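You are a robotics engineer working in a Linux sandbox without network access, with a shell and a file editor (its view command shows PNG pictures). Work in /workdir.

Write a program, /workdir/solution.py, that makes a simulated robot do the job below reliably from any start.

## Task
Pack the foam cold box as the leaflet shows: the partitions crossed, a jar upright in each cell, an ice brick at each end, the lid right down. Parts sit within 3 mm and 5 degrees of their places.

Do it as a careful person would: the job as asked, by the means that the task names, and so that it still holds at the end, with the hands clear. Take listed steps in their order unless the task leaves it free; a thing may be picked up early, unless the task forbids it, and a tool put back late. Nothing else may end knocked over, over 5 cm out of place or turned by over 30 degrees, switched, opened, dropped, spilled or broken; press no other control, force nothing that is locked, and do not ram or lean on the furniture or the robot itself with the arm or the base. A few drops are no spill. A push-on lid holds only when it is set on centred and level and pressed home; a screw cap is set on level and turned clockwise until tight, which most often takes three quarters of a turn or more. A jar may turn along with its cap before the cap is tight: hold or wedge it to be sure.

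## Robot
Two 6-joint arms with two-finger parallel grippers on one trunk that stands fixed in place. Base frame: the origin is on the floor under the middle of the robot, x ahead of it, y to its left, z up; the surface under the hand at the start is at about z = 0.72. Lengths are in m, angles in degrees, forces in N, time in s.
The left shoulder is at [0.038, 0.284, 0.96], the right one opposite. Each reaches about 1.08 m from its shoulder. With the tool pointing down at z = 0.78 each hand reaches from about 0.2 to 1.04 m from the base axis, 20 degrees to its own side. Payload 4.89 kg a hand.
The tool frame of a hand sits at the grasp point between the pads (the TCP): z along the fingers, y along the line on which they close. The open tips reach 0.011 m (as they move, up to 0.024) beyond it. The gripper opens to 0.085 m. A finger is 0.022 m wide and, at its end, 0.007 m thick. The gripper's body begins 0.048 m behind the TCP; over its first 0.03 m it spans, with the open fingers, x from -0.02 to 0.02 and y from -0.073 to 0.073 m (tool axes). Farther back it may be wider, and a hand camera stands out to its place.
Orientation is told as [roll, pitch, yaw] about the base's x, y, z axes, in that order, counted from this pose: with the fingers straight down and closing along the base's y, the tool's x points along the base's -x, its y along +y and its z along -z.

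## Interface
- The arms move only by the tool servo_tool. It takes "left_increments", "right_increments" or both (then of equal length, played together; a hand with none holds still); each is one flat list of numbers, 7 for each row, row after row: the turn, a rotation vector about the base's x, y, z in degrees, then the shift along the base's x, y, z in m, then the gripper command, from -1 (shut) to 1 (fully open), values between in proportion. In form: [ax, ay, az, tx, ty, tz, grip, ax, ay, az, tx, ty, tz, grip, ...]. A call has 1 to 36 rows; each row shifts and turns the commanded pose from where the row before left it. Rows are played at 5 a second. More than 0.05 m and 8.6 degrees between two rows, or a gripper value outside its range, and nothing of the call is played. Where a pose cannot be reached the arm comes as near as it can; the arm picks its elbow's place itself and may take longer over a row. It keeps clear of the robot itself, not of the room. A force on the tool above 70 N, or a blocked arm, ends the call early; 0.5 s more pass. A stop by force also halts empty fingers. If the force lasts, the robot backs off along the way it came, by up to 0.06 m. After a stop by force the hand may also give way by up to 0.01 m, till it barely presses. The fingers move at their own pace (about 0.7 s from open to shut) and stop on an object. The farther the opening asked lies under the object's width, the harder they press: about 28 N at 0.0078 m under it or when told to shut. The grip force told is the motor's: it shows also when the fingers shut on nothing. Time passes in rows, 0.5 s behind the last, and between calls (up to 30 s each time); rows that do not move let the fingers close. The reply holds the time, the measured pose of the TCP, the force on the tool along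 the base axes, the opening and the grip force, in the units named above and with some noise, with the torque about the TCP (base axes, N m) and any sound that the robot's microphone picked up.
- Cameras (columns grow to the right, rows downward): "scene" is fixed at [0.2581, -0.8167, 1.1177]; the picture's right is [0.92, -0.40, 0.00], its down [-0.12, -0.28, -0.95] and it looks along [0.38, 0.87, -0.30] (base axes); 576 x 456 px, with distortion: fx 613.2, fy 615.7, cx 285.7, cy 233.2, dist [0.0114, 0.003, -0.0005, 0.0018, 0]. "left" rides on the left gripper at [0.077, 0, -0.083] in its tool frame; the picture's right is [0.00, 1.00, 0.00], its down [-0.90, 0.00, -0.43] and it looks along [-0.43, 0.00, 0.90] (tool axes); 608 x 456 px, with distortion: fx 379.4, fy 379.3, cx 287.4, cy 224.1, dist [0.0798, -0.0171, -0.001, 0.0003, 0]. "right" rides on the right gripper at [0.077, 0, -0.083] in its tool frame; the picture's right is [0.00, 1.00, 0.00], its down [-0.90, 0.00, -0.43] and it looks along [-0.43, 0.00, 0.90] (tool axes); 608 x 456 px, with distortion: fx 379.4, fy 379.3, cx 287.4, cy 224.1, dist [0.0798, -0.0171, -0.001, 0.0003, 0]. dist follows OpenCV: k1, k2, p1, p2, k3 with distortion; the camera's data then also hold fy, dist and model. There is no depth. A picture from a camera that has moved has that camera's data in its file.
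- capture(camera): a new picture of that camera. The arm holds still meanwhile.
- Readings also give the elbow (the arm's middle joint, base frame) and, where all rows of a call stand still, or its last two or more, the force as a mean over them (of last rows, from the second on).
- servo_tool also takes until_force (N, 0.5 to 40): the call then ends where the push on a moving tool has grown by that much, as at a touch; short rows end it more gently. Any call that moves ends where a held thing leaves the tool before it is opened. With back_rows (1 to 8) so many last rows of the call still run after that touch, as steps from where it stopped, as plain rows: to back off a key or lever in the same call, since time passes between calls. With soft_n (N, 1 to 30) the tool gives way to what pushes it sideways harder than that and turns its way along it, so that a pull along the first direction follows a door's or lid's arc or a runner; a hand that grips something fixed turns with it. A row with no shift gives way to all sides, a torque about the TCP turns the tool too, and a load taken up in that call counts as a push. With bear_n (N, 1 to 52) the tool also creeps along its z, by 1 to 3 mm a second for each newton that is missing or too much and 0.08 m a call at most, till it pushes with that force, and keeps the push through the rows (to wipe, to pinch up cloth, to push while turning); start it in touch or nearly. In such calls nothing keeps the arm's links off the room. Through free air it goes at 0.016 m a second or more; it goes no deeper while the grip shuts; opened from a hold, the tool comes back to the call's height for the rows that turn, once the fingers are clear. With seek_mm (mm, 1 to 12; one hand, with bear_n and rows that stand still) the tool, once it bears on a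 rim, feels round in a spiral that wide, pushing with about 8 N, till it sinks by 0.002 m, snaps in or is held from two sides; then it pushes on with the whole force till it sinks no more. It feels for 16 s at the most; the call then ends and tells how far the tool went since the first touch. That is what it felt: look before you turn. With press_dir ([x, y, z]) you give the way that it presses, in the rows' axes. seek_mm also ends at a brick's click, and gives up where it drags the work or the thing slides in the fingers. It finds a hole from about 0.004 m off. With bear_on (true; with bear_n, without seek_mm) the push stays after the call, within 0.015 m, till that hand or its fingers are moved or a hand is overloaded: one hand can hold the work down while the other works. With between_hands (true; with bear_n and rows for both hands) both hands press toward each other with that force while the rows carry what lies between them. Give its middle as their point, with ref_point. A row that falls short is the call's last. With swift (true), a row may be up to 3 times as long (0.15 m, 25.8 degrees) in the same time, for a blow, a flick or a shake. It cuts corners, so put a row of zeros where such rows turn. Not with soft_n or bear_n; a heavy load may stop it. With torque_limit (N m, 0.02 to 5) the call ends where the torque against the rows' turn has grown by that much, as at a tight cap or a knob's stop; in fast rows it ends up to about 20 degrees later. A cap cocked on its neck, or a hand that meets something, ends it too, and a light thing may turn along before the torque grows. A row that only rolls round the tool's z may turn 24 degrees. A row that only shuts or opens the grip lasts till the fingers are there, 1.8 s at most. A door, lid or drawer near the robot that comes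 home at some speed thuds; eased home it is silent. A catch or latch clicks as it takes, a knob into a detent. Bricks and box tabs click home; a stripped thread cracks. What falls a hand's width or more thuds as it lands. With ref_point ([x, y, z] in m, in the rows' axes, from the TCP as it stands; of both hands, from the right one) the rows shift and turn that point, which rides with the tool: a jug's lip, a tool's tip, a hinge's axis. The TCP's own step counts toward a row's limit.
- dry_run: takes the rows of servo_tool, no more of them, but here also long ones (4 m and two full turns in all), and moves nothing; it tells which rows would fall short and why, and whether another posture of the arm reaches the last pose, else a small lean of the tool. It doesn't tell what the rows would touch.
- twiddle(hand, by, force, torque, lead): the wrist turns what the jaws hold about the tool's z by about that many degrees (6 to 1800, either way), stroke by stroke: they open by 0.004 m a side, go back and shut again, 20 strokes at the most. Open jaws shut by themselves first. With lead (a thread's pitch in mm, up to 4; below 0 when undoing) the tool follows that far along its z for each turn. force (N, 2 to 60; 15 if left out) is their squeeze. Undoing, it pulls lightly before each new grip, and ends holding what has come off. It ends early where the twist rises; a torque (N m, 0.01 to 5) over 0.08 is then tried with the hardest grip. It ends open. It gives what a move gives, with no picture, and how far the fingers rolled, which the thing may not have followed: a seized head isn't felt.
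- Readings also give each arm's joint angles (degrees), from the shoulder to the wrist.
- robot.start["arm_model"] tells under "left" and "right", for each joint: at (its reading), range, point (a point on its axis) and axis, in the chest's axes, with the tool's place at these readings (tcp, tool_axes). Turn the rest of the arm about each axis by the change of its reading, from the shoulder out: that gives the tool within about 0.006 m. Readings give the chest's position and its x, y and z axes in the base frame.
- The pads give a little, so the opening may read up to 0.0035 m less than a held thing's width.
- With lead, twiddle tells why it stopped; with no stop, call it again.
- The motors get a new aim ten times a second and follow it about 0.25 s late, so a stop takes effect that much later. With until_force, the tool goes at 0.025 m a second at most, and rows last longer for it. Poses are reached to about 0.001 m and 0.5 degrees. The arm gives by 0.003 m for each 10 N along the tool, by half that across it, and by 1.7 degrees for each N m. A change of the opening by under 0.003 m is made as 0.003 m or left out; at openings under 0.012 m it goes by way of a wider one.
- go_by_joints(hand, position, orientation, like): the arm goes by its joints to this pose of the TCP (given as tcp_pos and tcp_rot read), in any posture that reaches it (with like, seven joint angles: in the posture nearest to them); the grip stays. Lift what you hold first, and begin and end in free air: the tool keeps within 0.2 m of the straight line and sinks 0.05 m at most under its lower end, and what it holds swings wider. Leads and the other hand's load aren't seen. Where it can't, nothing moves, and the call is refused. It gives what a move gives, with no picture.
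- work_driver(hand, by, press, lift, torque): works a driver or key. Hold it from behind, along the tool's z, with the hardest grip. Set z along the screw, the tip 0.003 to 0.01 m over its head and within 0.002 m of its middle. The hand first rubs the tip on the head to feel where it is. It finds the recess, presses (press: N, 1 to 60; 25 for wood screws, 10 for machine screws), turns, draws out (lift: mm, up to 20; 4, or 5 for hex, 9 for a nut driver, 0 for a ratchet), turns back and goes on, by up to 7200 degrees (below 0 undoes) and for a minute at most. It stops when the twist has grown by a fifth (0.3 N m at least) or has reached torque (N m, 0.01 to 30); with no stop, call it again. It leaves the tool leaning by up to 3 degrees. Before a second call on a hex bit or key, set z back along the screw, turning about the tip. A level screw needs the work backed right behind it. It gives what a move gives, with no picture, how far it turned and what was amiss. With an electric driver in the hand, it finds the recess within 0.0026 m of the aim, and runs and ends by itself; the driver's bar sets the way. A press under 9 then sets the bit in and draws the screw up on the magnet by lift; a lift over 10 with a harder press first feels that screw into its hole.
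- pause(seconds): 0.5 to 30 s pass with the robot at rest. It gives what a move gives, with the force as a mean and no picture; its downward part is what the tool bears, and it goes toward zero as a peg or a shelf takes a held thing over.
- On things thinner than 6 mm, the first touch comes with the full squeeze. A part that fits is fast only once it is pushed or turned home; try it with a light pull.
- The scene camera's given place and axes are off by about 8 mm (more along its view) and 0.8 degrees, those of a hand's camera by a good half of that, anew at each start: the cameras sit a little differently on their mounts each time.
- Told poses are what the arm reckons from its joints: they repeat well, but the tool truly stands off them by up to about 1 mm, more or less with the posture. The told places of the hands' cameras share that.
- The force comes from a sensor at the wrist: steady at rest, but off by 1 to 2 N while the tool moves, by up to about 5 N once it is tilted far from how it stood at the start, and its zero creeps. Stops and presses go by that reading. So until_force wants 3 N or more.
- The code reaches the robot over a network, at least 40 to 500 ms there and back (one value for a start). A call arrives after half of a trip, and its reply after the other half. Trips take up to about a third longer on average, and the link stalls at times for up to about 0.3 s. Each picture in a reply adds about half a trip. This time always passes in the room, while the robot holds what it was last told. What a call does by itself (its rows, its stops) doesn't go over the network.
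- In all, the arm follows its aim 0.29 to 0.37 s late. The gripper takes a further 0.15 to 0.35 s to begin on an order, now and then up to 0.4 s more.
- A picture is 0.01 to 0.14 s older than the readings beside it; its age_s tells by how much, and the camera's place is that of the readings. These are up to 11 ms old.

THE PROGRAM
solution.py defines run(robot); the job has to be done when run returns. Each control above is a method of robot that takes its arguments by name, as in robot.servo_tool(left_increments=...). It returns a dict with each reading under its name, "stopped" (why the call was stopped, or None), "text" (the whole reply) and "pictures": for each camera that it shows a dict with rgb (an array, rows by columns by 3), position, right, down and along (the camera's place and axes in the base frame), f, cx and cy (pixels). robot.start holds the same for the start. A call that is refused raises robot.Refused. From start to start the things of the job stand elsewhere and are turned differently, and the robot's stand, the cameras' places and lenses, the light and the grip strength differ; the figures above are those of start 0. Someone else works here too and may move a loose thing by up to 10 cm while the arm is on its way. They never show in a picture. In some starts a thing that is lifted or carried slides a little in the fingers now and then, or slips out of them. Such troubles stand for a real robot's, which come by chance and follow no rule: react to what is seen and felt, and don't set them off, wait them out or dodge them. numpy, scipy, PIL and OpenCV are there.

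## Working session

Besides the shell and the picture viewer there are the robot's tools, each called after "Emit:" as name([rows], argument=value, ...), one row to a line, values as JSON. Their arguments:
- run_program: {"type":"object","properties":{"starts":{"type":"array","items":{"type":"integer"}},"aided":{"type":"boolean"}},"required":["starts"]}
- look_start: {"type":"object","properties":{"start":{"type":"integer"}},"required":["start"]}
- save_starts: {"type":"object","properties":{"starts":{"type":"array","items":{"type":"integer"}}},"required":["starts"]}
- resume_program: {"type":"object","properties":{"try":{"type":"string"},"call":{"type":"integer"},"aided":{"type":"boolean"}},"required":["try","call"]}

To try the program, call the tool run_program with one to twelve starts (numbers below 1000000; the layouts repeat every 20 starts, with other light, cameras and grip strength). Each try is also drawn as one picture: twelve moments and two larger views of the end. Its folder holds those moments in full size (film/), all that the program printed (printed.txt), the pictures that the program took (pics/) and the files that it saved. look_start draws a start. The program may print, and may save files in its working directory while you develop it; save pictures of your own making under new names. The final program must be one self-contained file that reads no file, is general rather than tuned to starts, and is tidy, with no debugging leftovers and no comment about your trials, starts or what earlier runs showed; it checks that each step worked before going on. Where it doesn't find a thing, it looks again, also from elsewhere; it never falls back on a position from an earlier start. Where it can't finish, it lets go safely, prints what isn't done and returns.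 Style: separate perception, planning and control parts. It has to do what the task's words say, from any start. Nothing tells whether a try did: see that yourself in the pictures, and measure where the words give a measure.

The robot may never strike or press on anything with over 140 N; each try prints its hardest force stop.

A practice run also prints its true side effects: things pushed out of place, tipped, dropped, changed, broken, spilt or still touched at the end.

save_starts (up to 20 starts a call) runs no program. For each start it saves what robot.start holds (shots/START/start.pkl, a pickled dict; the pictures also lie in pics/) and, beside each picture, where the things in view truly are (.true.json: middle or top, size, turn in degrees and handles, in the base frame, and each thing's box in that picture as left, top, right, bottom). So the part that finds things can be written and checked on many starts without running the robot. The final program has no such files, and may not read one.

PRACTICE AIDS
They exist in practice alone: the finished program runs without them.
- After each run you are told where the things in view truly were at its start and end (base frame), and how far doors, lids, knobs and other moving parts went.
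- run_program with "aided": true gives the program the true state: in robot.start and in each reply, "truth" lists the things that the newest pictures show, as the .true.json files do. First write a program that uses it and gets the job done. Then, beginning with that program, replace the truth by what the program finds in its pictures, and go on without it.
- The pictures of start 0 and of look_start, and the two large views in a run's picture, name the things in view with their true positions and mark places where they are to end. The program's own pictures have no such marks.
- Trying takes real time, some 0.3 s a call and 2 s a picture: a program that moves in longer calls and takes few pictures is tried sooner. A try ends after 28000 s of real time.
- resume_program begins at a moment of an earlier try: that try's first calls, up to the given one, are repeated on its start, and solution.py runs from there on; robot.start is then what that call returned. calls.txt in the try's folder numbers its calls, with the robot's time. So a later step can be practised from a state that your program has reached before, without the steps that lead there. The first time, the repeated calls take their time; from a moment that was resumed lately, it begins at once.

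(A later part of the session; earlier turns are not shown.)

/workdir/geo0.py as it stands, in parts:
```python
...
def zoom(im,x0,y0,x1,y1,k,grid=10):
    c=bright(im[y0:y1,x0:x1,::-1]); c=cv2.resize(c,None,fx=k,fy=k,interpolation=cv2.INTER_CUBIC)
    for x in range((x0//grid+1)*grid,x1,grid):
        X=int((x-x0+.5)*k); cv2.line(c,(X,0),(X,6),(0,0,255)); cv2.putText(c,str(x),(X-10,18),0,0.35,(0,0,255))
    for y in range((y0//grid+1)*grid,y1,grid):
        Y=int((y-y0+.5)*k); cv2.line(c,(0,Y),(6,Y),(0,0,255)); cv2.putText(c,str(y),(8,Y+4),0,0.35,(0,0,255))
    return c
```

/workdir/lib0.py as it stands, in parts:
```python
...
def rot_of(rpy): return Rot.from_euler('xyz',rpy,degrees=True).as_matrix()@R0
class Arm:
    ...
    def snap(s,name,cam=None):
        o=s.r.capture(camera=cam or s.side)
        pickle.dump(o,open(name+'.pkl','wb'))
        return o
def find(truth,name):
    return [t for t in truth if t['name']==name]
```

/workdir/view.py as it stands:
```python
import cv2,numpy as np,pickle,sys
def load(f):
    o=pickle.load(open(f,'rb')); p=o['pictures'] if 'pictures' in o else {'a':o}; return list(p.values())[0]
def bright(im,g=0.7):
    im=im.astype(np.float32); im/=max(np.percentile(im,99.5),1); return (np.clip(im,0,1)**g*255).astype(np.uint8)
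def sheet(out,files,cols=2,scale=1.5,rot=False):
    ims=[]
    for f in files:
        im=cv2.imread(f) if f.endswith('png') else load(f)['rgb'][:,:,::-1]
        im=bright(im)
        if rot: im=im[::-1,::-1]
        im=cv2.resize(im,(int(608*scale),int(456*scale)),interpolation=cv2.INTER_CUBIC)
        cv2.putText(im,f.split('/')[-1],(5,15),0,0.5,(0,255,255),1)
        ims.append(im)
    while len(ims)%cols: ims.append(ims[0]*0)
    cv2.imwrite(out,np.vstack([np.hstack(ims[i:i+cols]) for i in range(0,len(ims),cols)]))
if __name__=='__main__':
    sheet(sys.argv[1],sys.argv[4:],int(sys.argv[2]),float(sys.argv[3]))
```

View /workdir/tmp/a.png

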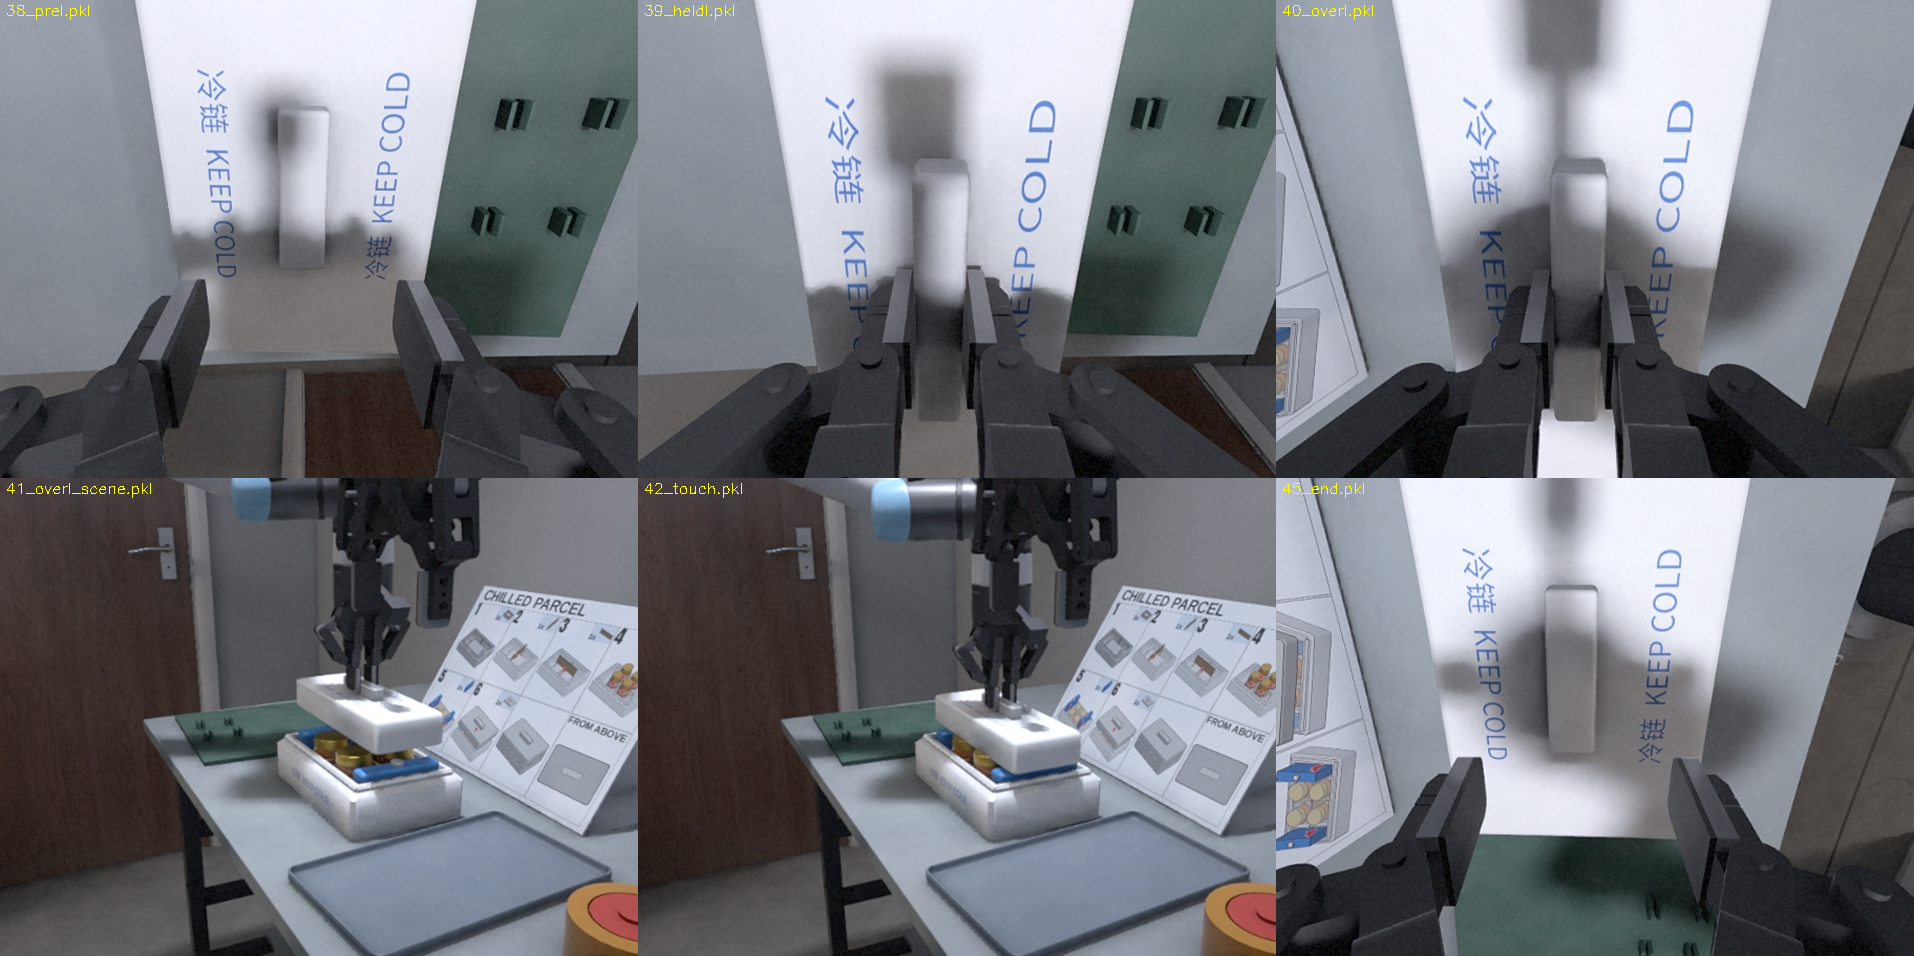

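View /workdir/tmp/b.png

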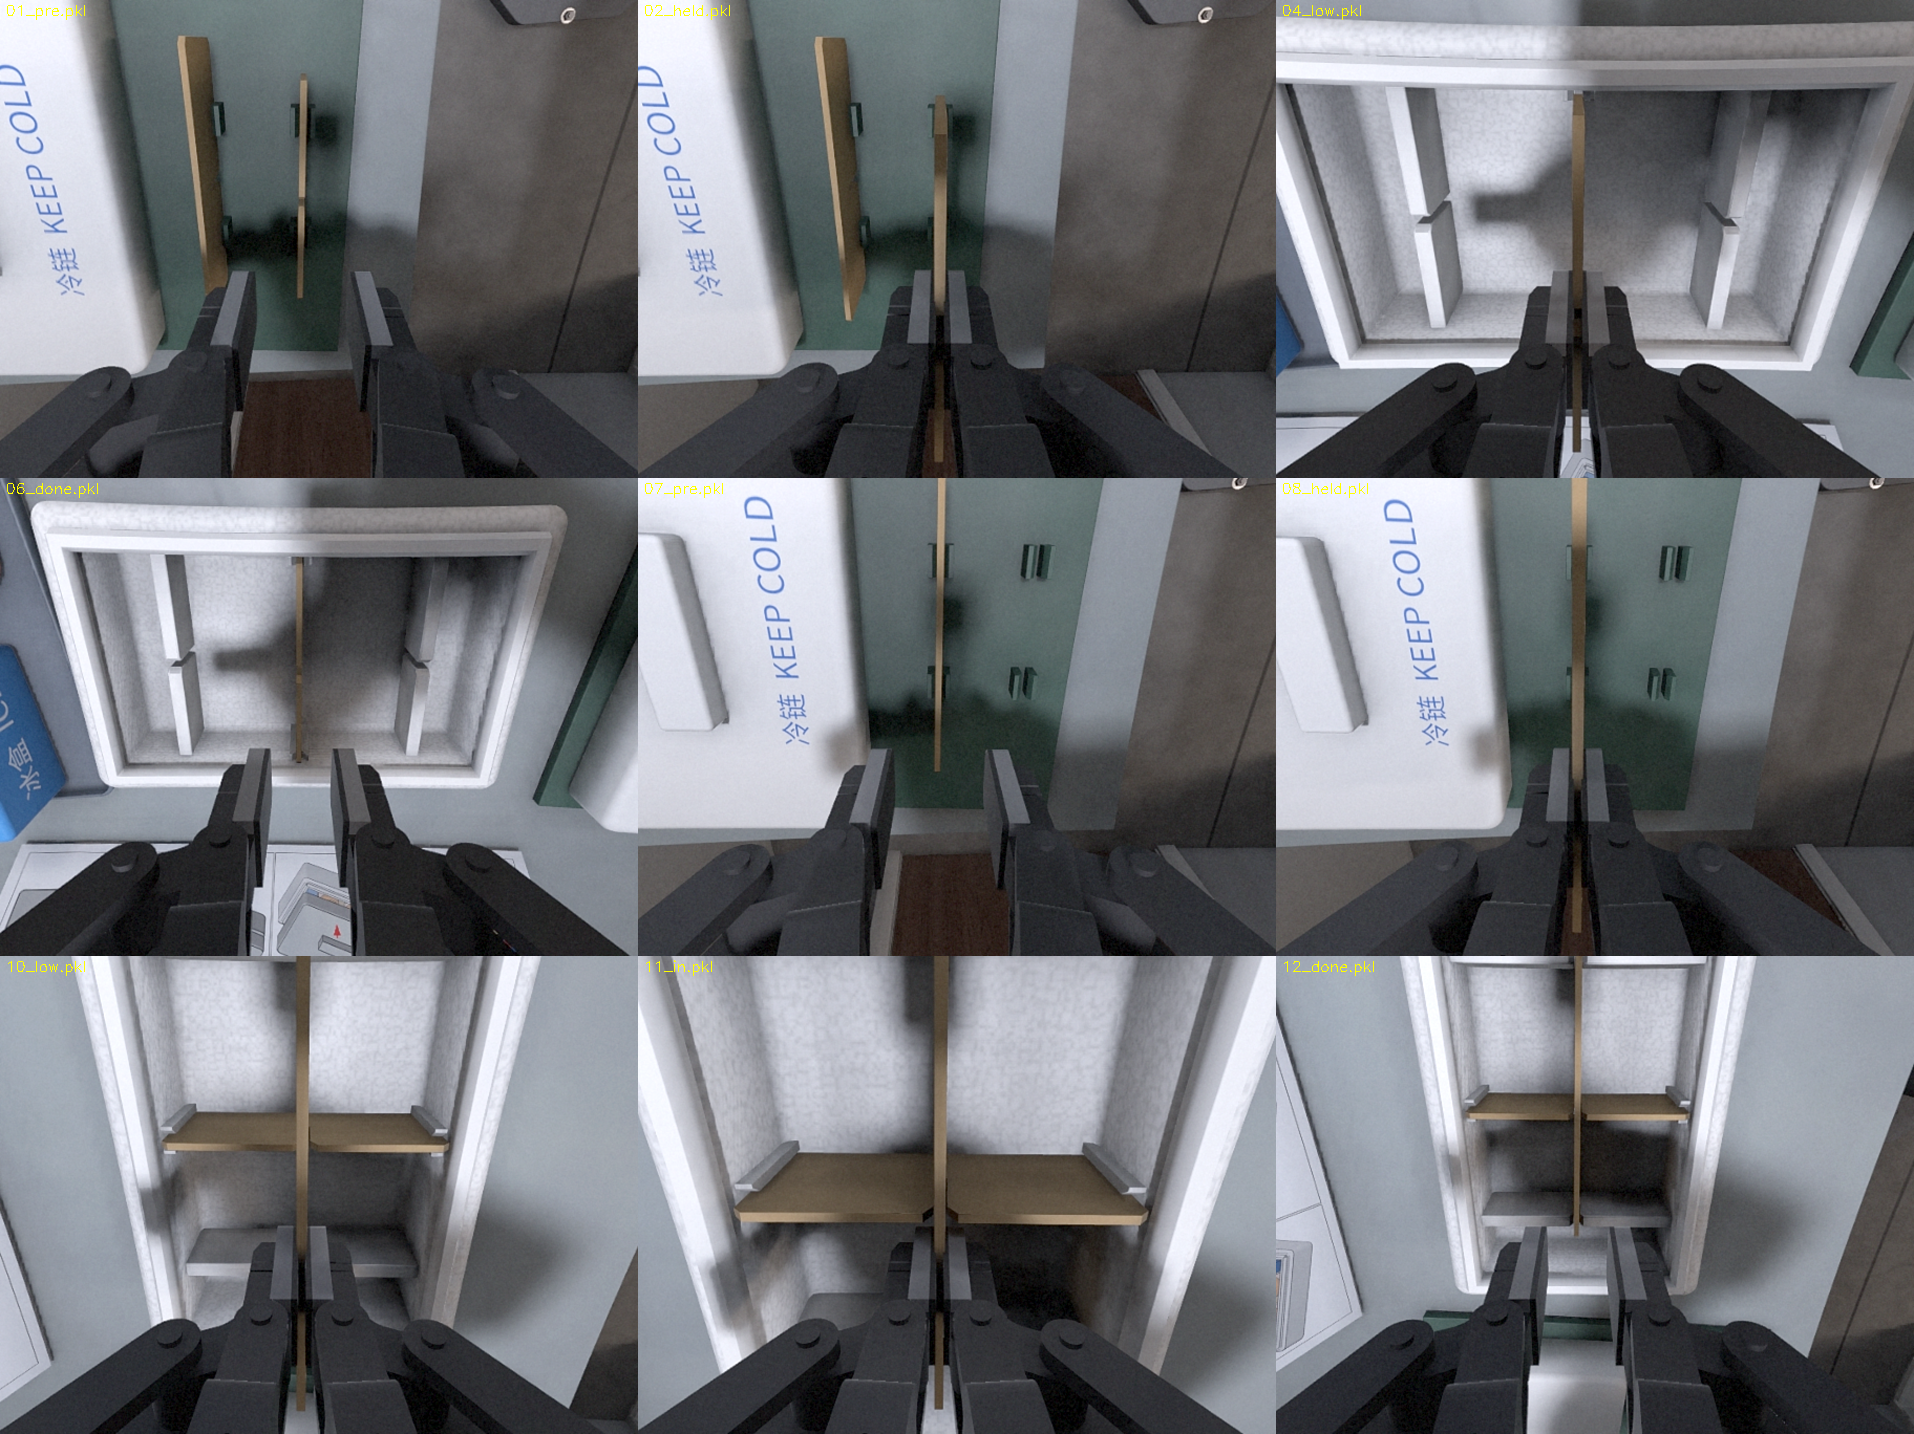

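```bash
cd /workdir; d=runs/003_start0; python3 view.py tmp/b.png 3 1.05 $d/13* $d/15* $d/20* $d/27* $d/29* $d/30* $d/35* $d/36* $d/37*; python3 -c "
from geo0 import *
d='runs/002_start0/'
a=zoom(load(d+'brick2.pkl')['rgb'],180,160,400,300,5)
b=zoom(load(d+'brick2.pkl')['rgb'],395,160,545,300,5)
cv2.imwrite('tmp/a.png',np.hstack([a,b]))
"
```

```text
(no output)
```

View /workdir/tmp/b.png

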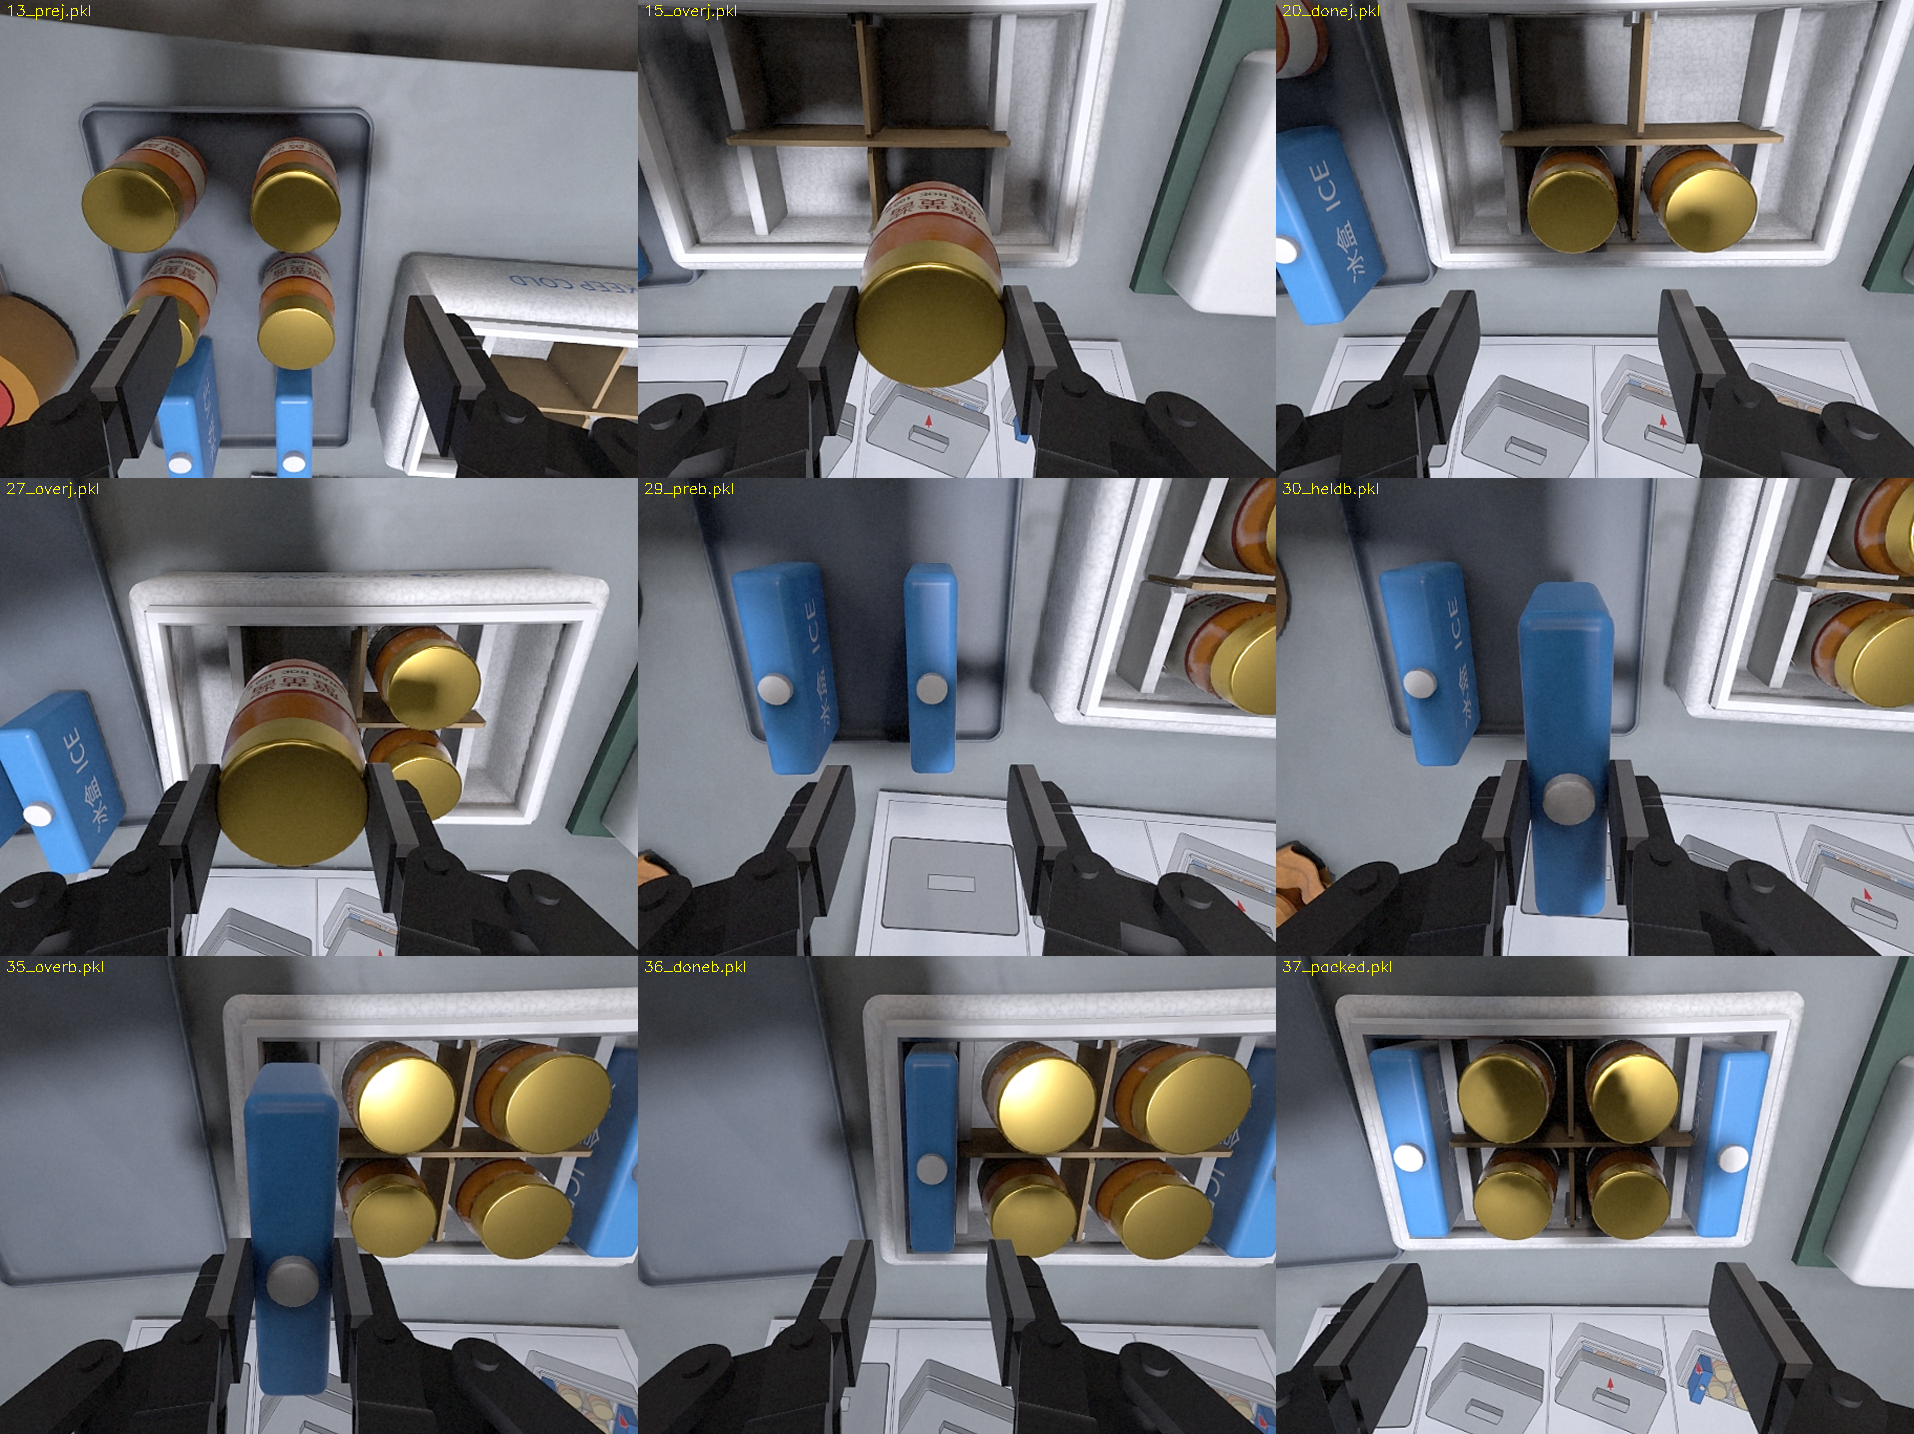

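View /workdir/tmp/a.png

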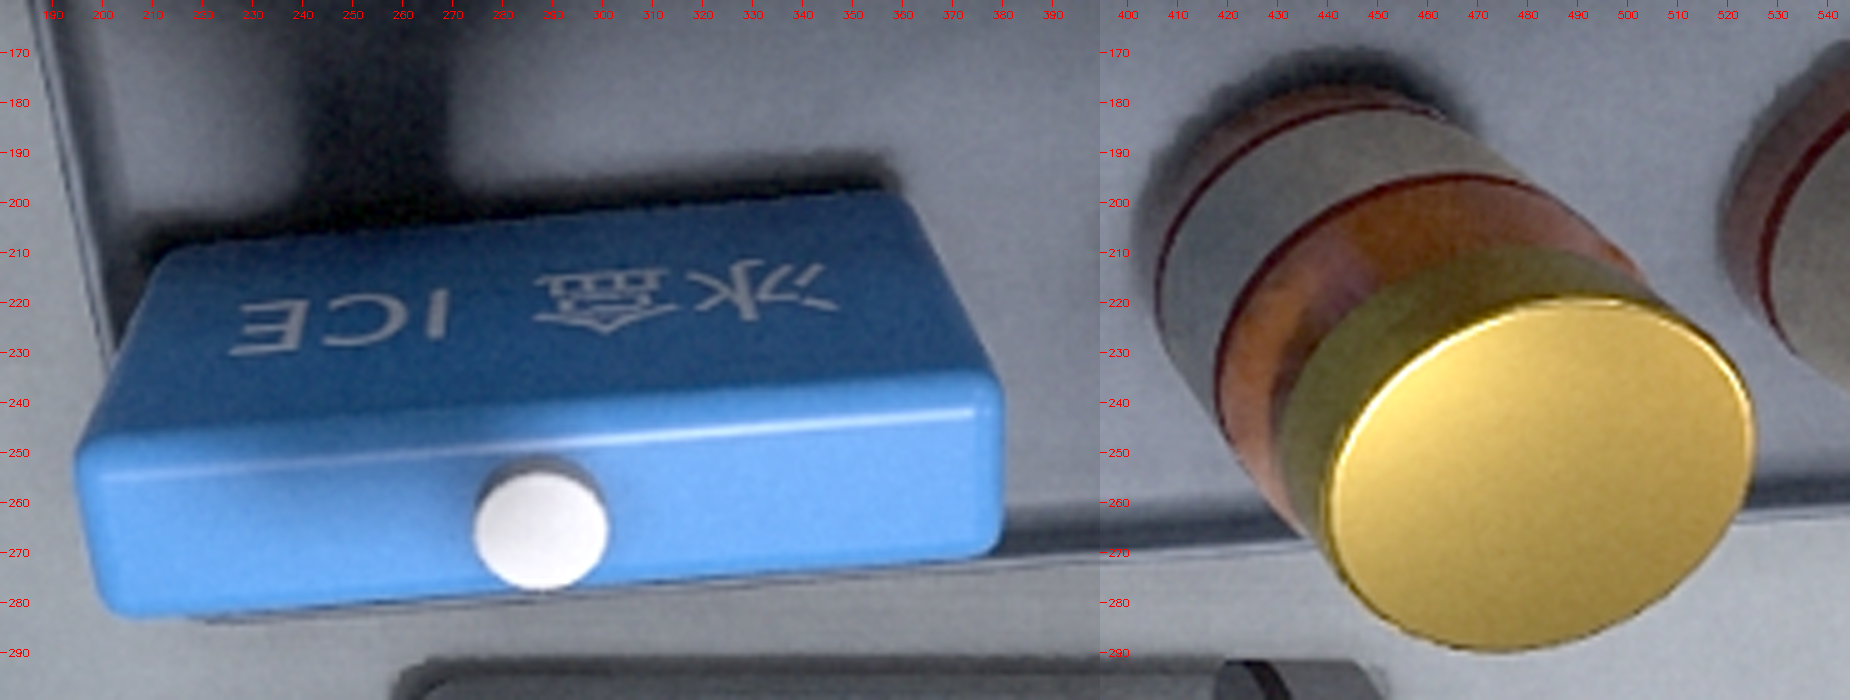

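```bash
cd /workdir; cat > ex3.py <<'E'
def G(w): return w/0.085*2-1
def wrap(a,c,per=180): return (a-c+per/2)%per-per/2+c
class Stop(Exception): pass
class A2(Arm):
    prev=None
    def go(s,p=None,rpy=None,g=None,step=0.035,hold=0,**kw):
        p=s.p if p is None else np.array(p,float); R=s.R if rpy is None else rot_of(rpy); g=s.g if g is None else g
        d=np.array(p)-s.p; rv=Rot.from_matrix(R@s.R.T).as_rotvec(degrees=True)
        if 'until_force' in kw: fr=np.linspace(0,1,int(max(1,np.ceil(np.linalg.norm(d)/0.005)))+1)
        else:
            n=int(max(1,np.ceil(1.5*np.linalg.norm(d)/step),np.ceil(1.5*np.linalg.norm(rv)/8.4))); t=np.linspace(0,1,n+1); fr=t*t*(3-2*t)
        rows=[list(rv*f)+list(d*f)+[g] for f in np.diff(fr)]+[[0]*6+[g]]*hold
        for i in range(0,len(rows),36):
            o=s.r.servo_tool(**{s.side+'_increments':[float(v) for r in rows[i:i+36] for v in r]},**kw)
            if o['stopped']: break
        s.last=o; s.g=g; s.p=p; s.R=R
        if o['stopped']:
            s.p=np.array(o[s.side+'_tcp_pos'],float); s.R=rot_of(o[s.side+'_tcp_rot'])
        print(s.side[0],o['t'],np.round(p,4),'at',o[s.side+'_tcp_pos'],o[s.side+'_tcp_rot'],'F',o[s.side+'_ft_force'],'w',o[s.side+'_gripper_width'],o[s.side+'_gripper_force'],(o['stopped'] or '')[:70],[l for l in o['text'].split('\n') if 'sound' in l or 'hear' in l or 'short' in l])
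        T=o['truth']; 
        cur={(t['name'],tuple(t['centre']),t.get('yaw'),t.get('tilt')) for t in T}
        for c in sorted(cur-(A2.prev or cur),key=str): print('      CHG',c)
        A2.prev=cur; A2.T=T
        if o['stopped'] and 'left the tool' in o['stopped']:
            print('SLIP',o['text'].split('\n')[-2:]); s.go(hold=3); s.snap('slip'); s.snap('slip_scene','scene'); s.go(hold=1); raise Stop
        return o
def run(robot):
    try: run2(robot)
    except Stop: pass
def run2(robot):
    L=A2(robot,'left'); R=A2(robot,'right')
    def W(b,u,v,z):
        a=np.radians(b['yaw']); c=b['centre']; return np.array([c[0]+u*np.cos(a)-v*np.sin(a),c[1]+u*np.sin(a)+v*np.cos(a),z])
    A2.T=T0=robot.start['truth']
    def get(name,near=None,c=90):
        l=find(A2.T,name) or find(T0,name)
        t=l[0] if near is None else min(l,key=lambda t:np.linalg.norm(np.array(t['centre'])-near))
        return dict(t,yaw=wrap(t['yaw'],c))
    R.go([0.5,-0.4,1.05],[0,0,0])
    for name,off in (('short partition',0),('long partition',-0.02)):
        p=get(name)
        L.go(W(p,off,0,0.88),[0,0,p['yaw']],G(0.03)); p=get(name)
        L.go(W(p,off,0,0.83),[0,0,p['yaw']],G(0.03)); p=get(name)
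        L.go(W(p,off,0,0.778),[0,0,p['yaw']],until_force=8)
        L.go(g=-1,hold=3)
        L.go(W(p,off,0,0.87))
        b=get('foam cold box'); ty=b['yaw']-90 if off==0 else b['yaw']
        L.go(W(b,off,0,0.87),[0,0,ty])
        b=get('foam cold box'); ty=b['yaw']-90 if off==0 else b['yaw']
        L.go(W(b,off,0,0.85),[0,0,ty])
        L.go(W(b,off,0,0.775),until_force=6)
        L.go(g=G(0.02),hold=3)
        L.go(W(b,off,0,0.9))
    L.go([0.55,0.3,1.0],[0,0,0],1)
    jars=sorted(find(A2.T,'crab roe jar'),key=lambda t:t['centre'][0])
    pit=-12
    def ori(yaw): return (Rot.from_euler('z',yaw,degrees=True)*Rot.from_euler('y',pit,degrees=True)).as_euler('xyz',degrees=True)
    for j,(u,v) in zip(jars,[(1,-1),(-1,-1),(1,1),(-1,1)]):
        c=np.array(j['centre']); yaw=0
        R.go([c[0],c[1],0.9],ori(yaw),G(0.07)); c=np.array(get('crab roe jar',c)['centre'])
        R.go([c[0],c[1],0.84]);c=np.array(get('crab roe jar',c)['centre'])
        R.go([c[0]-.002,c[1],0.801],until_force=8)
        R.go(g=-1,hold=3)
        R.go([c[0],c[1],0.90])
        b=get('foam cold box'); R.go(W(b,u*.035,v*.031+.002,0.90),ori(b['yaw']-90))
        b=get('foam cold box'); R.go(W(b,u*.035,v*.031+.002,0.875),ori(b['yaw']-90))
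        R.go(W(b,u*.035,v*.031+.002,0.80),until_force=6)
        R.go(g=G(0.058),hold=3)
        R.go(W(b,u*.035,v*.031,0.90))
    for j,u in zip(find(A2.T,'blue ice brick'),(1,-1)):
        c=np.array(j['centre']); j=get('blue ice brick',c)
        R.go([c[0],c[1],0.9],ori(j['yaw']-90),G(0.05)); j=get('blue ice brick',c); c=np.array(j['centre'])
        R.go([c[0],c[1],0.84],ori(j['yaw']-90)); j=get('blue ice brick',c); c=np.array(j['centre'])
        R.go([c[0]-.002,c[1],0.798],ori(j['yaw']-90),until_force=8)
        R.go(g=-1,hold=3)
        R.go([c[0],c[1],0.90])
        b=get('foam cold box'); R.go(W(b,u*.0905,.002,0.90),ori(b['yaw']-90))
        b=get('foam cold box'); R.go(W(b,u*.0905,.002,0.875),ori(b['yaw']-90))
        R.go(W(b,u*.0905,.002,0.80),until_force=6)
        R.go(g=G(0.036),hold=3)
        R.go(W(b,u*.0905,0,0.90))
    R.go([0.5,-0.4,1.05],[0,0,0])
    p=get('foam lid')
    L.go(W(p,0,0,0.9),[0,0,p['yaw']],G(0.06)); p=get('foam lid')
    L.go(W(p,0,0,0.83),[0,0,p['yaw']]); p=get('foam lid')
    L.go(W(p,0,0,0.797),[0,0,p['yaw']],until_force=8)
    L.go(g=G(0.029),hold=2); L.go(g=G(0.0245),hold=2)
    L.go(W(p,0,0,0.89)); 
    b=get('foam cold box'); L.go(W(b,0,0,0.89),[0,0,b['yaw']])
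    b=get('foam cold box'); L.go(W(b,0,0,0.885),[0,0,b['yaw']])
    L.go(W(b,0,0,0.83),until_force=5); 
    L.go(g=G(0.05),hold=3)
    L.go(W(b,0,0,0.885)); L.go(g=-1,hold=2)
    L.go(W(b,0,0,0.85),until_force=10)
    L.go(W(b,0,0,0.85),until_force=20)
    L.go(W(b,0,0,0.85),until_force=35)
    L.go(W(b,0,0,0.95))
E
cat lib0.py ex3.py > solution.py
```

```text
(no output)
```

Emit:
run_program(starts=[0,1,2,3,4,5,6,7,8,9,10,11], aided=true)

```text
start 0: the program ran to its end; ended at 224 s after 96 calls; force stops 0; side effects: cold lid is still touched; picture: runs/004_start0/film.png
truly, at the start (base frame, m): foam cold box middle [0.659, -0.045, 0.755], turned -90.0 degrees; short partition middle [0.528, 0.301, 0.754], turned -93.0 degrees; long partition middle [0.58, 0.298, 0.754], turned -93.0 degrees; crab roe jar middle [0.607, -0.247, 0.76], turned -85.0 degrees; crab roe jar middle [0.614, -0.331, 0.76], turned -85.0 degrees; crab roe jar middle [0.525, -0.254, 0.76], turned -85.0 degrees; crab roe jar middle [0.532, -0.338, 0.76], turned -85.0 degrees; blue ice brick middle [0.717, -0.24, 0.759], turned -85.0 degrees; blue ice brick middle [0.723, -0.32, 0.759], turned -85.0 degrees; foam lid middle [0.706, 0.29, 0.759], turned -93.0 degrees; jar tray middle [0.635, -0.287, 0.727], turned -85.0 degrees; red tape gun middle [0.654, -0.486, 0.749], turned 2.0 degrees; new waybill label middle [0.595, -0.615, 0.795], turned -90.0 degrees; partition rack middle [0.648, 0.293, 0.732], turned -93.0 degrees; label feeder middle [0.621, -0.615, 0.757], turned -90.0 degrees
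truly, at the end (base frame, m): foam cold box middle [0.66, -0.045, 0.755], turned -90.0 degrees; foam lid middle [0.66, -0.045, 0.814], turned -90.0 degrees; cold box leaflet middle [0.932, -0.067, 0.853], turned -91.0 degrees; jar tray middle [0.635, -0.287, 0.727], turned -85.0 degrees; new waybill label middle [0.595, -0.615, 0.795], turned -90.0 degrees; red tape gun middle [0.654, -0.486, 0.749], turned 2.0 degrees; partition rack middle [0.648, 0.293, 0.732], turned -93.0 degrees; label feeder middle [0.621, -0.615, 0.757], turned -90.0 degrees
27.7 stopped in row 14 (right hand): the force on the tool changed by as mu []
      CHG ('blue ice brick', (0.66, -0.136, 0.776), -90.0, 0)
r 193.8 [ 0.6577 -0.1357  0.815 ] at [0.6577, -0.1357, 0.8151] [-0.3, -12.1, -0.1] F [0.4, 0.0, 0.1] w 0.0364 0.1  []
      CHG ('blue ice brick', (0.66, -0.136, 0.769), -90.0, 0)
r 195.4 [ 0.66   -0.1355  0.9   ] at [0.66, -0.1355, 0.9002] [-0.3, -12.1, -0.1] F [0.6, 0.0, -0.7] w 0.0364 0.1  []
r 199.2 [ 0.5  -0.4   1.05] at [0.5007, -0.4009, 1.0498] [0.1, -0.3, -0.2] F [0.2, 0.2, -0.5] w 0.0364 0.0  []
      CHG ('label feeder', (0.621, -0.615, 0.757), -90.0, 0)
      CHG ('new waybill label', (0.595, -0.615, 0.795), -90.0, 0)
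l 203.3 [0.706 0.29  0.9  ] at [0.7063, 0.2901, 0.9005] [0.4, 0.2, 87.4] F [-0.5, -0.1, 0.3] w 0.0604 0.0  []
      CHG ('cold box leaflet', (0.932, -0.067, 0.853), -91.0, 0)
l 204.9 [0.706 0.29  0.83 ] at [0.7059, 0.2903, 0.8302] [0.4, 0.1, 87.3] F [-0.3, 0.0, 0.6] w 0.0604 0.0  []
l 207.2 [0.706 0.29  0.797] at [0.7058, 0.2904, 0.7975] [0.4, 0.1, 87.3] F [-0.2, -0.1, 0.6] w 0.0604 0.0  []
l 209.0 [0.706 0.29  0.797] at [0.7058, 0.2904, 0.7975] [0.4, 0.1, 87.3] F [-0.1, 0.0, 0.4] w 0.0292 0.1  []
l 210.6 [0.706 0.29  0.797] at [0.7058, 0.2905, 0.7976] [0.4, 0.1, 87.3] F [-0.3, 0.0, 0.7] w 0.0252 1.8  []
l 212.3 [0.706 0.29  0.89 ] at [0.7058, 0.2901, 0.8905] [0.2, 0.1, 87.3] F [-0.1, 0.2, -1.0] w 0.0248 0.6  []
      CHG ('foam lid', (0.706, 0.29, 0.852), -93.0, 0)
l 216.1 [ 0.66  -0.045  0.89 ] at [0.6594, -0.045, 0.8904] [0.4, 0.2, 90.2] F [-0.2, 0.5, -0.5] w 0.0248 0.8  []
      CHG ('foam lid', (0.66, -0.046, 0.852), -90.0, 0)
l 217.1 [ 0.66  -0.045  0.885] at [0.6596, -0.0449, 0.8854] [0.4, 0.3, 90.2] F [-0.3, 0.2, -0.3] w 0.0248 0.4  []
      CHG ('foam lid', (0.66, -0.045, 0.847), -90.0, 0)
l 219.9 [ 0.66  -0.045  0.83 ] at [0.6602, -0.0453, 0.8498] [0.4, 0.3, 90.1] F [-0.3, 0.6, 1.0] w 0.026 3.7 stopped in row 9 (left hand): the held thing left the tool; the comman []
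      CHG ('crab roe jar', (0.629, -0.009, 0.77), -85.0, 0)
      CHG ('foam lid', (0.66, -0.045, 0.814), -90.0, 1)
SLIP ['chest axes: [[1.0, 0.0, 0.0], [0.0, 1.0, 0.0], [0.0, 0.0, 1.0]]', 'stopped in row 9 (left hand): the held thing left the tool; the commanded pose is now the measured one']
l 221.6 [ 0.6602 -0.0453  0.8498] at [0.6602, -0.0453, 0.8498] [0.4, 0.3, 90.1] F [-0.4, 0.3, 0.0] w 0.026 3.7  []
l 223.6 [ 0.6602 -0.0453  0.8498] at [0.6602, -0.0453, 0.8498] [0.4, 0.3, 90.1] F [-0.3, 0.6, -0.2] w 0.026 3.9  []

start 1: the program ran to its end; ended at 205 s after 92 calls; force stops 0; side effects: cold lid is still touched; picture: runs/004_start1/film.png
truly, at the start (base frame, m): foam cold box middle [0.7, -0.04, 0.755], turned -90.0 degrees; short partition middle [0.586, 0.291, 0.754], turned -89.0 degrees; long partition middle [0.638, 0.292, 0.754], turned -89.0 degrees; crab roe jar middle [0.66, -0.248, 0.76], turned -96.0 degrees; crab roe jar middle [0.651, -0.332, 0.76], turned -96.0 degrees; crab roe jar middle [0.578, -0.24, 0.76], turned -96.0 degrees; crab roe jar middle [0.569, -0.323, 0.76], turned -96.0 degrees; blue ice brick middle [0.769, -0.262, 0.759], turned -96.0 degrees; blue ice brick middle [0.76, -0.342, 0.759], turned -96.0 degrees; foam lid middle [0.764, 0.295, 0.759], turned -89.0 degrees; partition rack middle [0.706, 0.294, 0.732], turned -89.0 degrees; new waybill label middle [0.645, -0.615, 0.795], turned -90.0 degrees; jar tray middle [0.68, -0.293, 0.727], turned -96.0 degrees; red tape gun middle [0.704, -0.486, 0.749], turned 2.0 degrees; label feeder middle [0.671, -0.615, 0.757], turned -90.0 degrees
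truly, at the end (base frame, m): foam cold box middle [0.701, -0.04, 0.755], turned -90.0 degrees; short partition middle [0.701, -0.04, 0.759], turned -180.0 degrees; long partition middle [0.701, -0.04, 0.759], turned -90.0 degrees; crab roe jar middle [0.67, -0.075, 0.77], turned -97.0 degrees; crab roe jar middle [0.669, -0.005, 0.77], turned -97.0 degrees; crab roe jar middle [0.731, -0.076, 0.77], turned -97.0 degrees; crab roe jar middle [0.732, -0.006, 0.77], turned -97.0 degrees; blue ice brick middle [0.701, 0.05, 0.769], turned -90.0 degrees; blue ice brick middle [0.702, -0.131, 0.769], turned -90.0 degrees; foam lid middle [0.765, 0.295, 0.759], turned -89.0 degrees; partition rack middle [0.706, 0.294, 0.732], turned -89.0 degrees; new waybill label middle [0.645, -0.615, 0.795], turned -90.0 degrees; red tape gun middle [0.704, -0.486, 0.749], turned 2.0 degrees; jar tray middle [0.68, -0.293, 0.727], turned -96.0 degrees; label feeder middle [0.671, -0.615, 0.757], turned -90.0 degrees; cold box leaflet middle [1.028, -0.046, 0.853], turned -95.0 degrees
  -0.342  0.9  ] at [0.7597, -0.3425, 0.9] [0.1, -12.2, -6.0] F [0.1, 0.0, -2.1] w 0.026 28.7  []
      CHG ('blue ice brick', (0.761, -0.343, 0.862), -96.0, 1)
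r 178.7 [ 0.699  -0.1305  0.9   ] at [0.699, -0.1305, 0.8996] [-0.2, -12.0, 0.0] F [0.4, -0.5, -2.2] w 0.026 29.3  []
      CHG ('blue ice brick', (0.701, -0.131, 0.861), -90.0, 0)
      CHG ('cold box leaflet', (1.028, -0.046, 0.853), -95.0, 0)
r 179.8 [ 0.699  -0.1305  0.875 ] at [0.6994, -0.1306, 0.8745] [-0.2, -12.0, 0.0] F [0.2, -0.5, -1.4] w 0.026 28.3  []
      CHG ('blue ice brick', (0.701, -0.131, 0.836), -90.0, 0)
r 183.3 [ 0.699  -0.1305  0.8   ] at [0.7, -0.1305, 0.8143] [-0.2, -12.0, -0.1] F [0.7, -0.2, -1.3] w 0.026 29.2 stopped in row 14 (right hand): the force on the tool changed by as mu []
      CHG ('blue ice brick', (0.702, -0.131, 0.776), -90.0, 1)
r 185.2 [ 0.7    -0.1305  0.8143] at [0.7, -0.1305, 0.8144] [-0.2, -12.0, -0.1] F [0.5, -0.5, 0.3] w 0.0364 0.2  []
      CHG ('blue ice brick', (0.702, -0.131, 0.769), -90.0, 0)
r 186.7 [ 0.701  -0.1305  0.9   ] at [0.7001, -0.1305, 0.9001] [-0.2, -12.0, -0.1] F [0.2, -0.1, -0.3] w 0.0364 0.1  []
r 190.6 [ 0.5  -0.4   1.05] at [0.4987, -0.4001, 1.0497] [0.1, -0.3, 0.2] F [0.1, 0.0, 0.5] w 0.0364 0.0  []
      CHG ('label feeder', (0.671, -0.615, 0.757), -90.0, 0)
      CHG ('new waybill label', (0.645, -0.615, 0.795), -90.0, 0)
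l 194.7 [0.764 0.295 0.9  ] at [0.7638, 0.2953, 0.8998] [0.1, 0.2, 91.3] F [0.2, 0.1, 0.0] w 0.06 0.1  []
      CHG ('cold box leaflet', (1.028, -0.046, 0.853), -95.0, 0)
l 196.3 [0.764 0.295 0.83 ] at [0.7642, 0.2953, 0.8298] [0.2, 0.2, 91.3] F [0.1, 1.1, -0.7] w 0.06 0.1  []
l 198.4 [0.764 0.295 0.797] at [0.7644, 0.2954, 0.7969] [0.2, 0.2, 91.3] F [0.3, 0.5, 0.3] w 0.06 0.1  []
l 200.2 [0.764 0.295 0.797] at [0.7644, 0.2955, 0.7968] [0.1, 0.2, 91.3] F [0.3, 0.2, 0.0] w 0.0287 0.1  []
l 202.2 [0.764 0.295 0.797] at [0.7644, 0.2954, 0.7969] [0.2, 0.2, 91.2] F [0.1, 0.4, -0.2] w 0.026 0.7 stopped in row 3 (left hand): the held thing left the tool; the comman []
      CHG ('foam lid', (0.765, 0.295, 0.759), -89.0, 0)
SLIP ['chest axes: [[1.0, 0.0, 0.0], [0.0, 1.0, 0.0], [0.0, 0.0, 1.0]]', 'stopped in row 3 (left hand): the held thing left the tool; the commanded pose is now the measured one']
l 203.7 [0.7644 0.2954 0.7969] at [0.7644, 0.2954, 0.797] [0.2, 0.2, 91.2] F [0.6, 0.3, -0.2] w 0.0252 0.7  []
l 205.2 [0.7644 0.2954 0.7969] at [0.7644, 0.2954, 0.797] [0.2, 0.2, 91.2] F [0.4, 0.4, 0.1] w 0.0248 0.2  []

start 2: the program ran to its end; ended at 222 s after 100 calls; force stops 0; side effects: cold lid is still touched; picture: runs/004_start2/film.png
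truly, at the start (base frame, m): foam cold box middle [0.742, -0.091, 0.755], turned -91.0 degrees; short partition middle [0.629, 0.255, 0.754], turned -91.0 degrees; long partition middle [0.681, 0.253, 0.754], turned -91.0 degrees; crab roe jar middle [0.725, -0.301, 0.76], turned -84.0 degrees; crab roe jar middle [0.733, -0.385, 0.76], turned -84.0 degrees; crab roe jar middle [0.643, -0.309, 0.76], turned -84.0 degrees; crab roe jar middle [0.652, -0.393, 0.76], turned -84.0 degrees; blue ice brick middle [0.834, -0.292, 0.759], turned -84.0 degrees; blue ice brick middle [0.842, -0.371, 0.759], turned -84.0 degrees; foam lid middle [0.807, 0.251, 0.759], turned -91.0 degrees; partition rack middle [0.749, 0.252, 0.732], turned -91.0 degrees; jar tray middle [0.754, -0.34, 0.727], turned -84.0 degrees; new waybill label middle [0.695, -0.665, 0.795], turned -90.0 degrees; red tape gun middle [0.754, -0.536, 0.749], turned 2.0 degrees
truly, at the end (base frame, m): foam cold box middle [0.74, -0.092, 0.755], turned -91.0 degrees; foam lid middle [0.743, -0.091, 0.816], turned -91.0 degrees; jar tray middle [0.754, -0.34, 0.727], turned -84.0 degrees; cold box leaflet middle [1.051, -0.106, 0.853], turned -97.0 degrees; partition rack middle [0.75, 0.252, 0.732], turned -91.0 degrees; new waybill label middle [0.695, -0.665, 0.795], turned -90.0 degrees; red tape gun middle [0.754, -0.536, 0.749], turned 2.0 degrees
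.2, 89.1] F [0.3, 0.6, -0.4] w 0.0248 0.4  []
      CHG ('foam lid', (0.745, -0.091, 0.853), -91.0, 0)
l 211.6 [ 0.744 -0.091  0.885] at [0.7441, -0.09, 0.8852] [0.2, -0.2, 89.2] F [0.4, -0.2, -0.3] w 0.0248 1.0  []
      CHG ('foam lid', (0.745, -0.091, 0.847), -91.0, 0)
l 214.2 [ 0.744 -0.091  0.83 ] at [0.7439, -0.0904, 0.85] [0.2, -0.1, 89.0] F [1.5, -0.2, 0.5] w 0.0259 5.3 stopped in row 9 (left hand): the held thing left the tool; the comman []
      CHG ('blue ice brick', (0.745, -0.001, 0.769), -91.0, 0)
      CHG ('crab roe jar', (0.711, -0.055, 0.77), -84.0, 0)
      CHG ('crab roe jar', (0.712, -0.125, 0.77), -84.0, 0)
      CHG ('crab roe jar', (0.773, -0.126, 0.77), -85.0, 0)
      CHG ('crab roe jar', (0.774, -0.056, 0.77), -84.0, 0)
      CHG ('foam cold box', (0.743, -0.092, 0.755), -91.0, 0)
      CHG ('foam lid', (0.744, -0.091, 0.814), -91.0, 2)
      CHG ('long partition', (0.743, -0.091, 0.759), -91.0, 0)
      CHG ('short partition', (0.743, -0.091, 0.759), 179.0, 0)
SLIP ['chest axes: [[1.0, 0.0, -0.0001], [0.0, 1.0, 0.0], [0.0001, 0.0, 1.0]]', 'stopped in row 9 (left hand): the held thing left the tool; the commanded pose is now the measured one']
l 216.7 [ 0.7439 -0.0904  0.85  ] at [0.7435, -0.0902, 0.8512] [0.2, 0.0, 89.1] F [-1.1, 0.0, -1.2] w 0.0259 5.7  []
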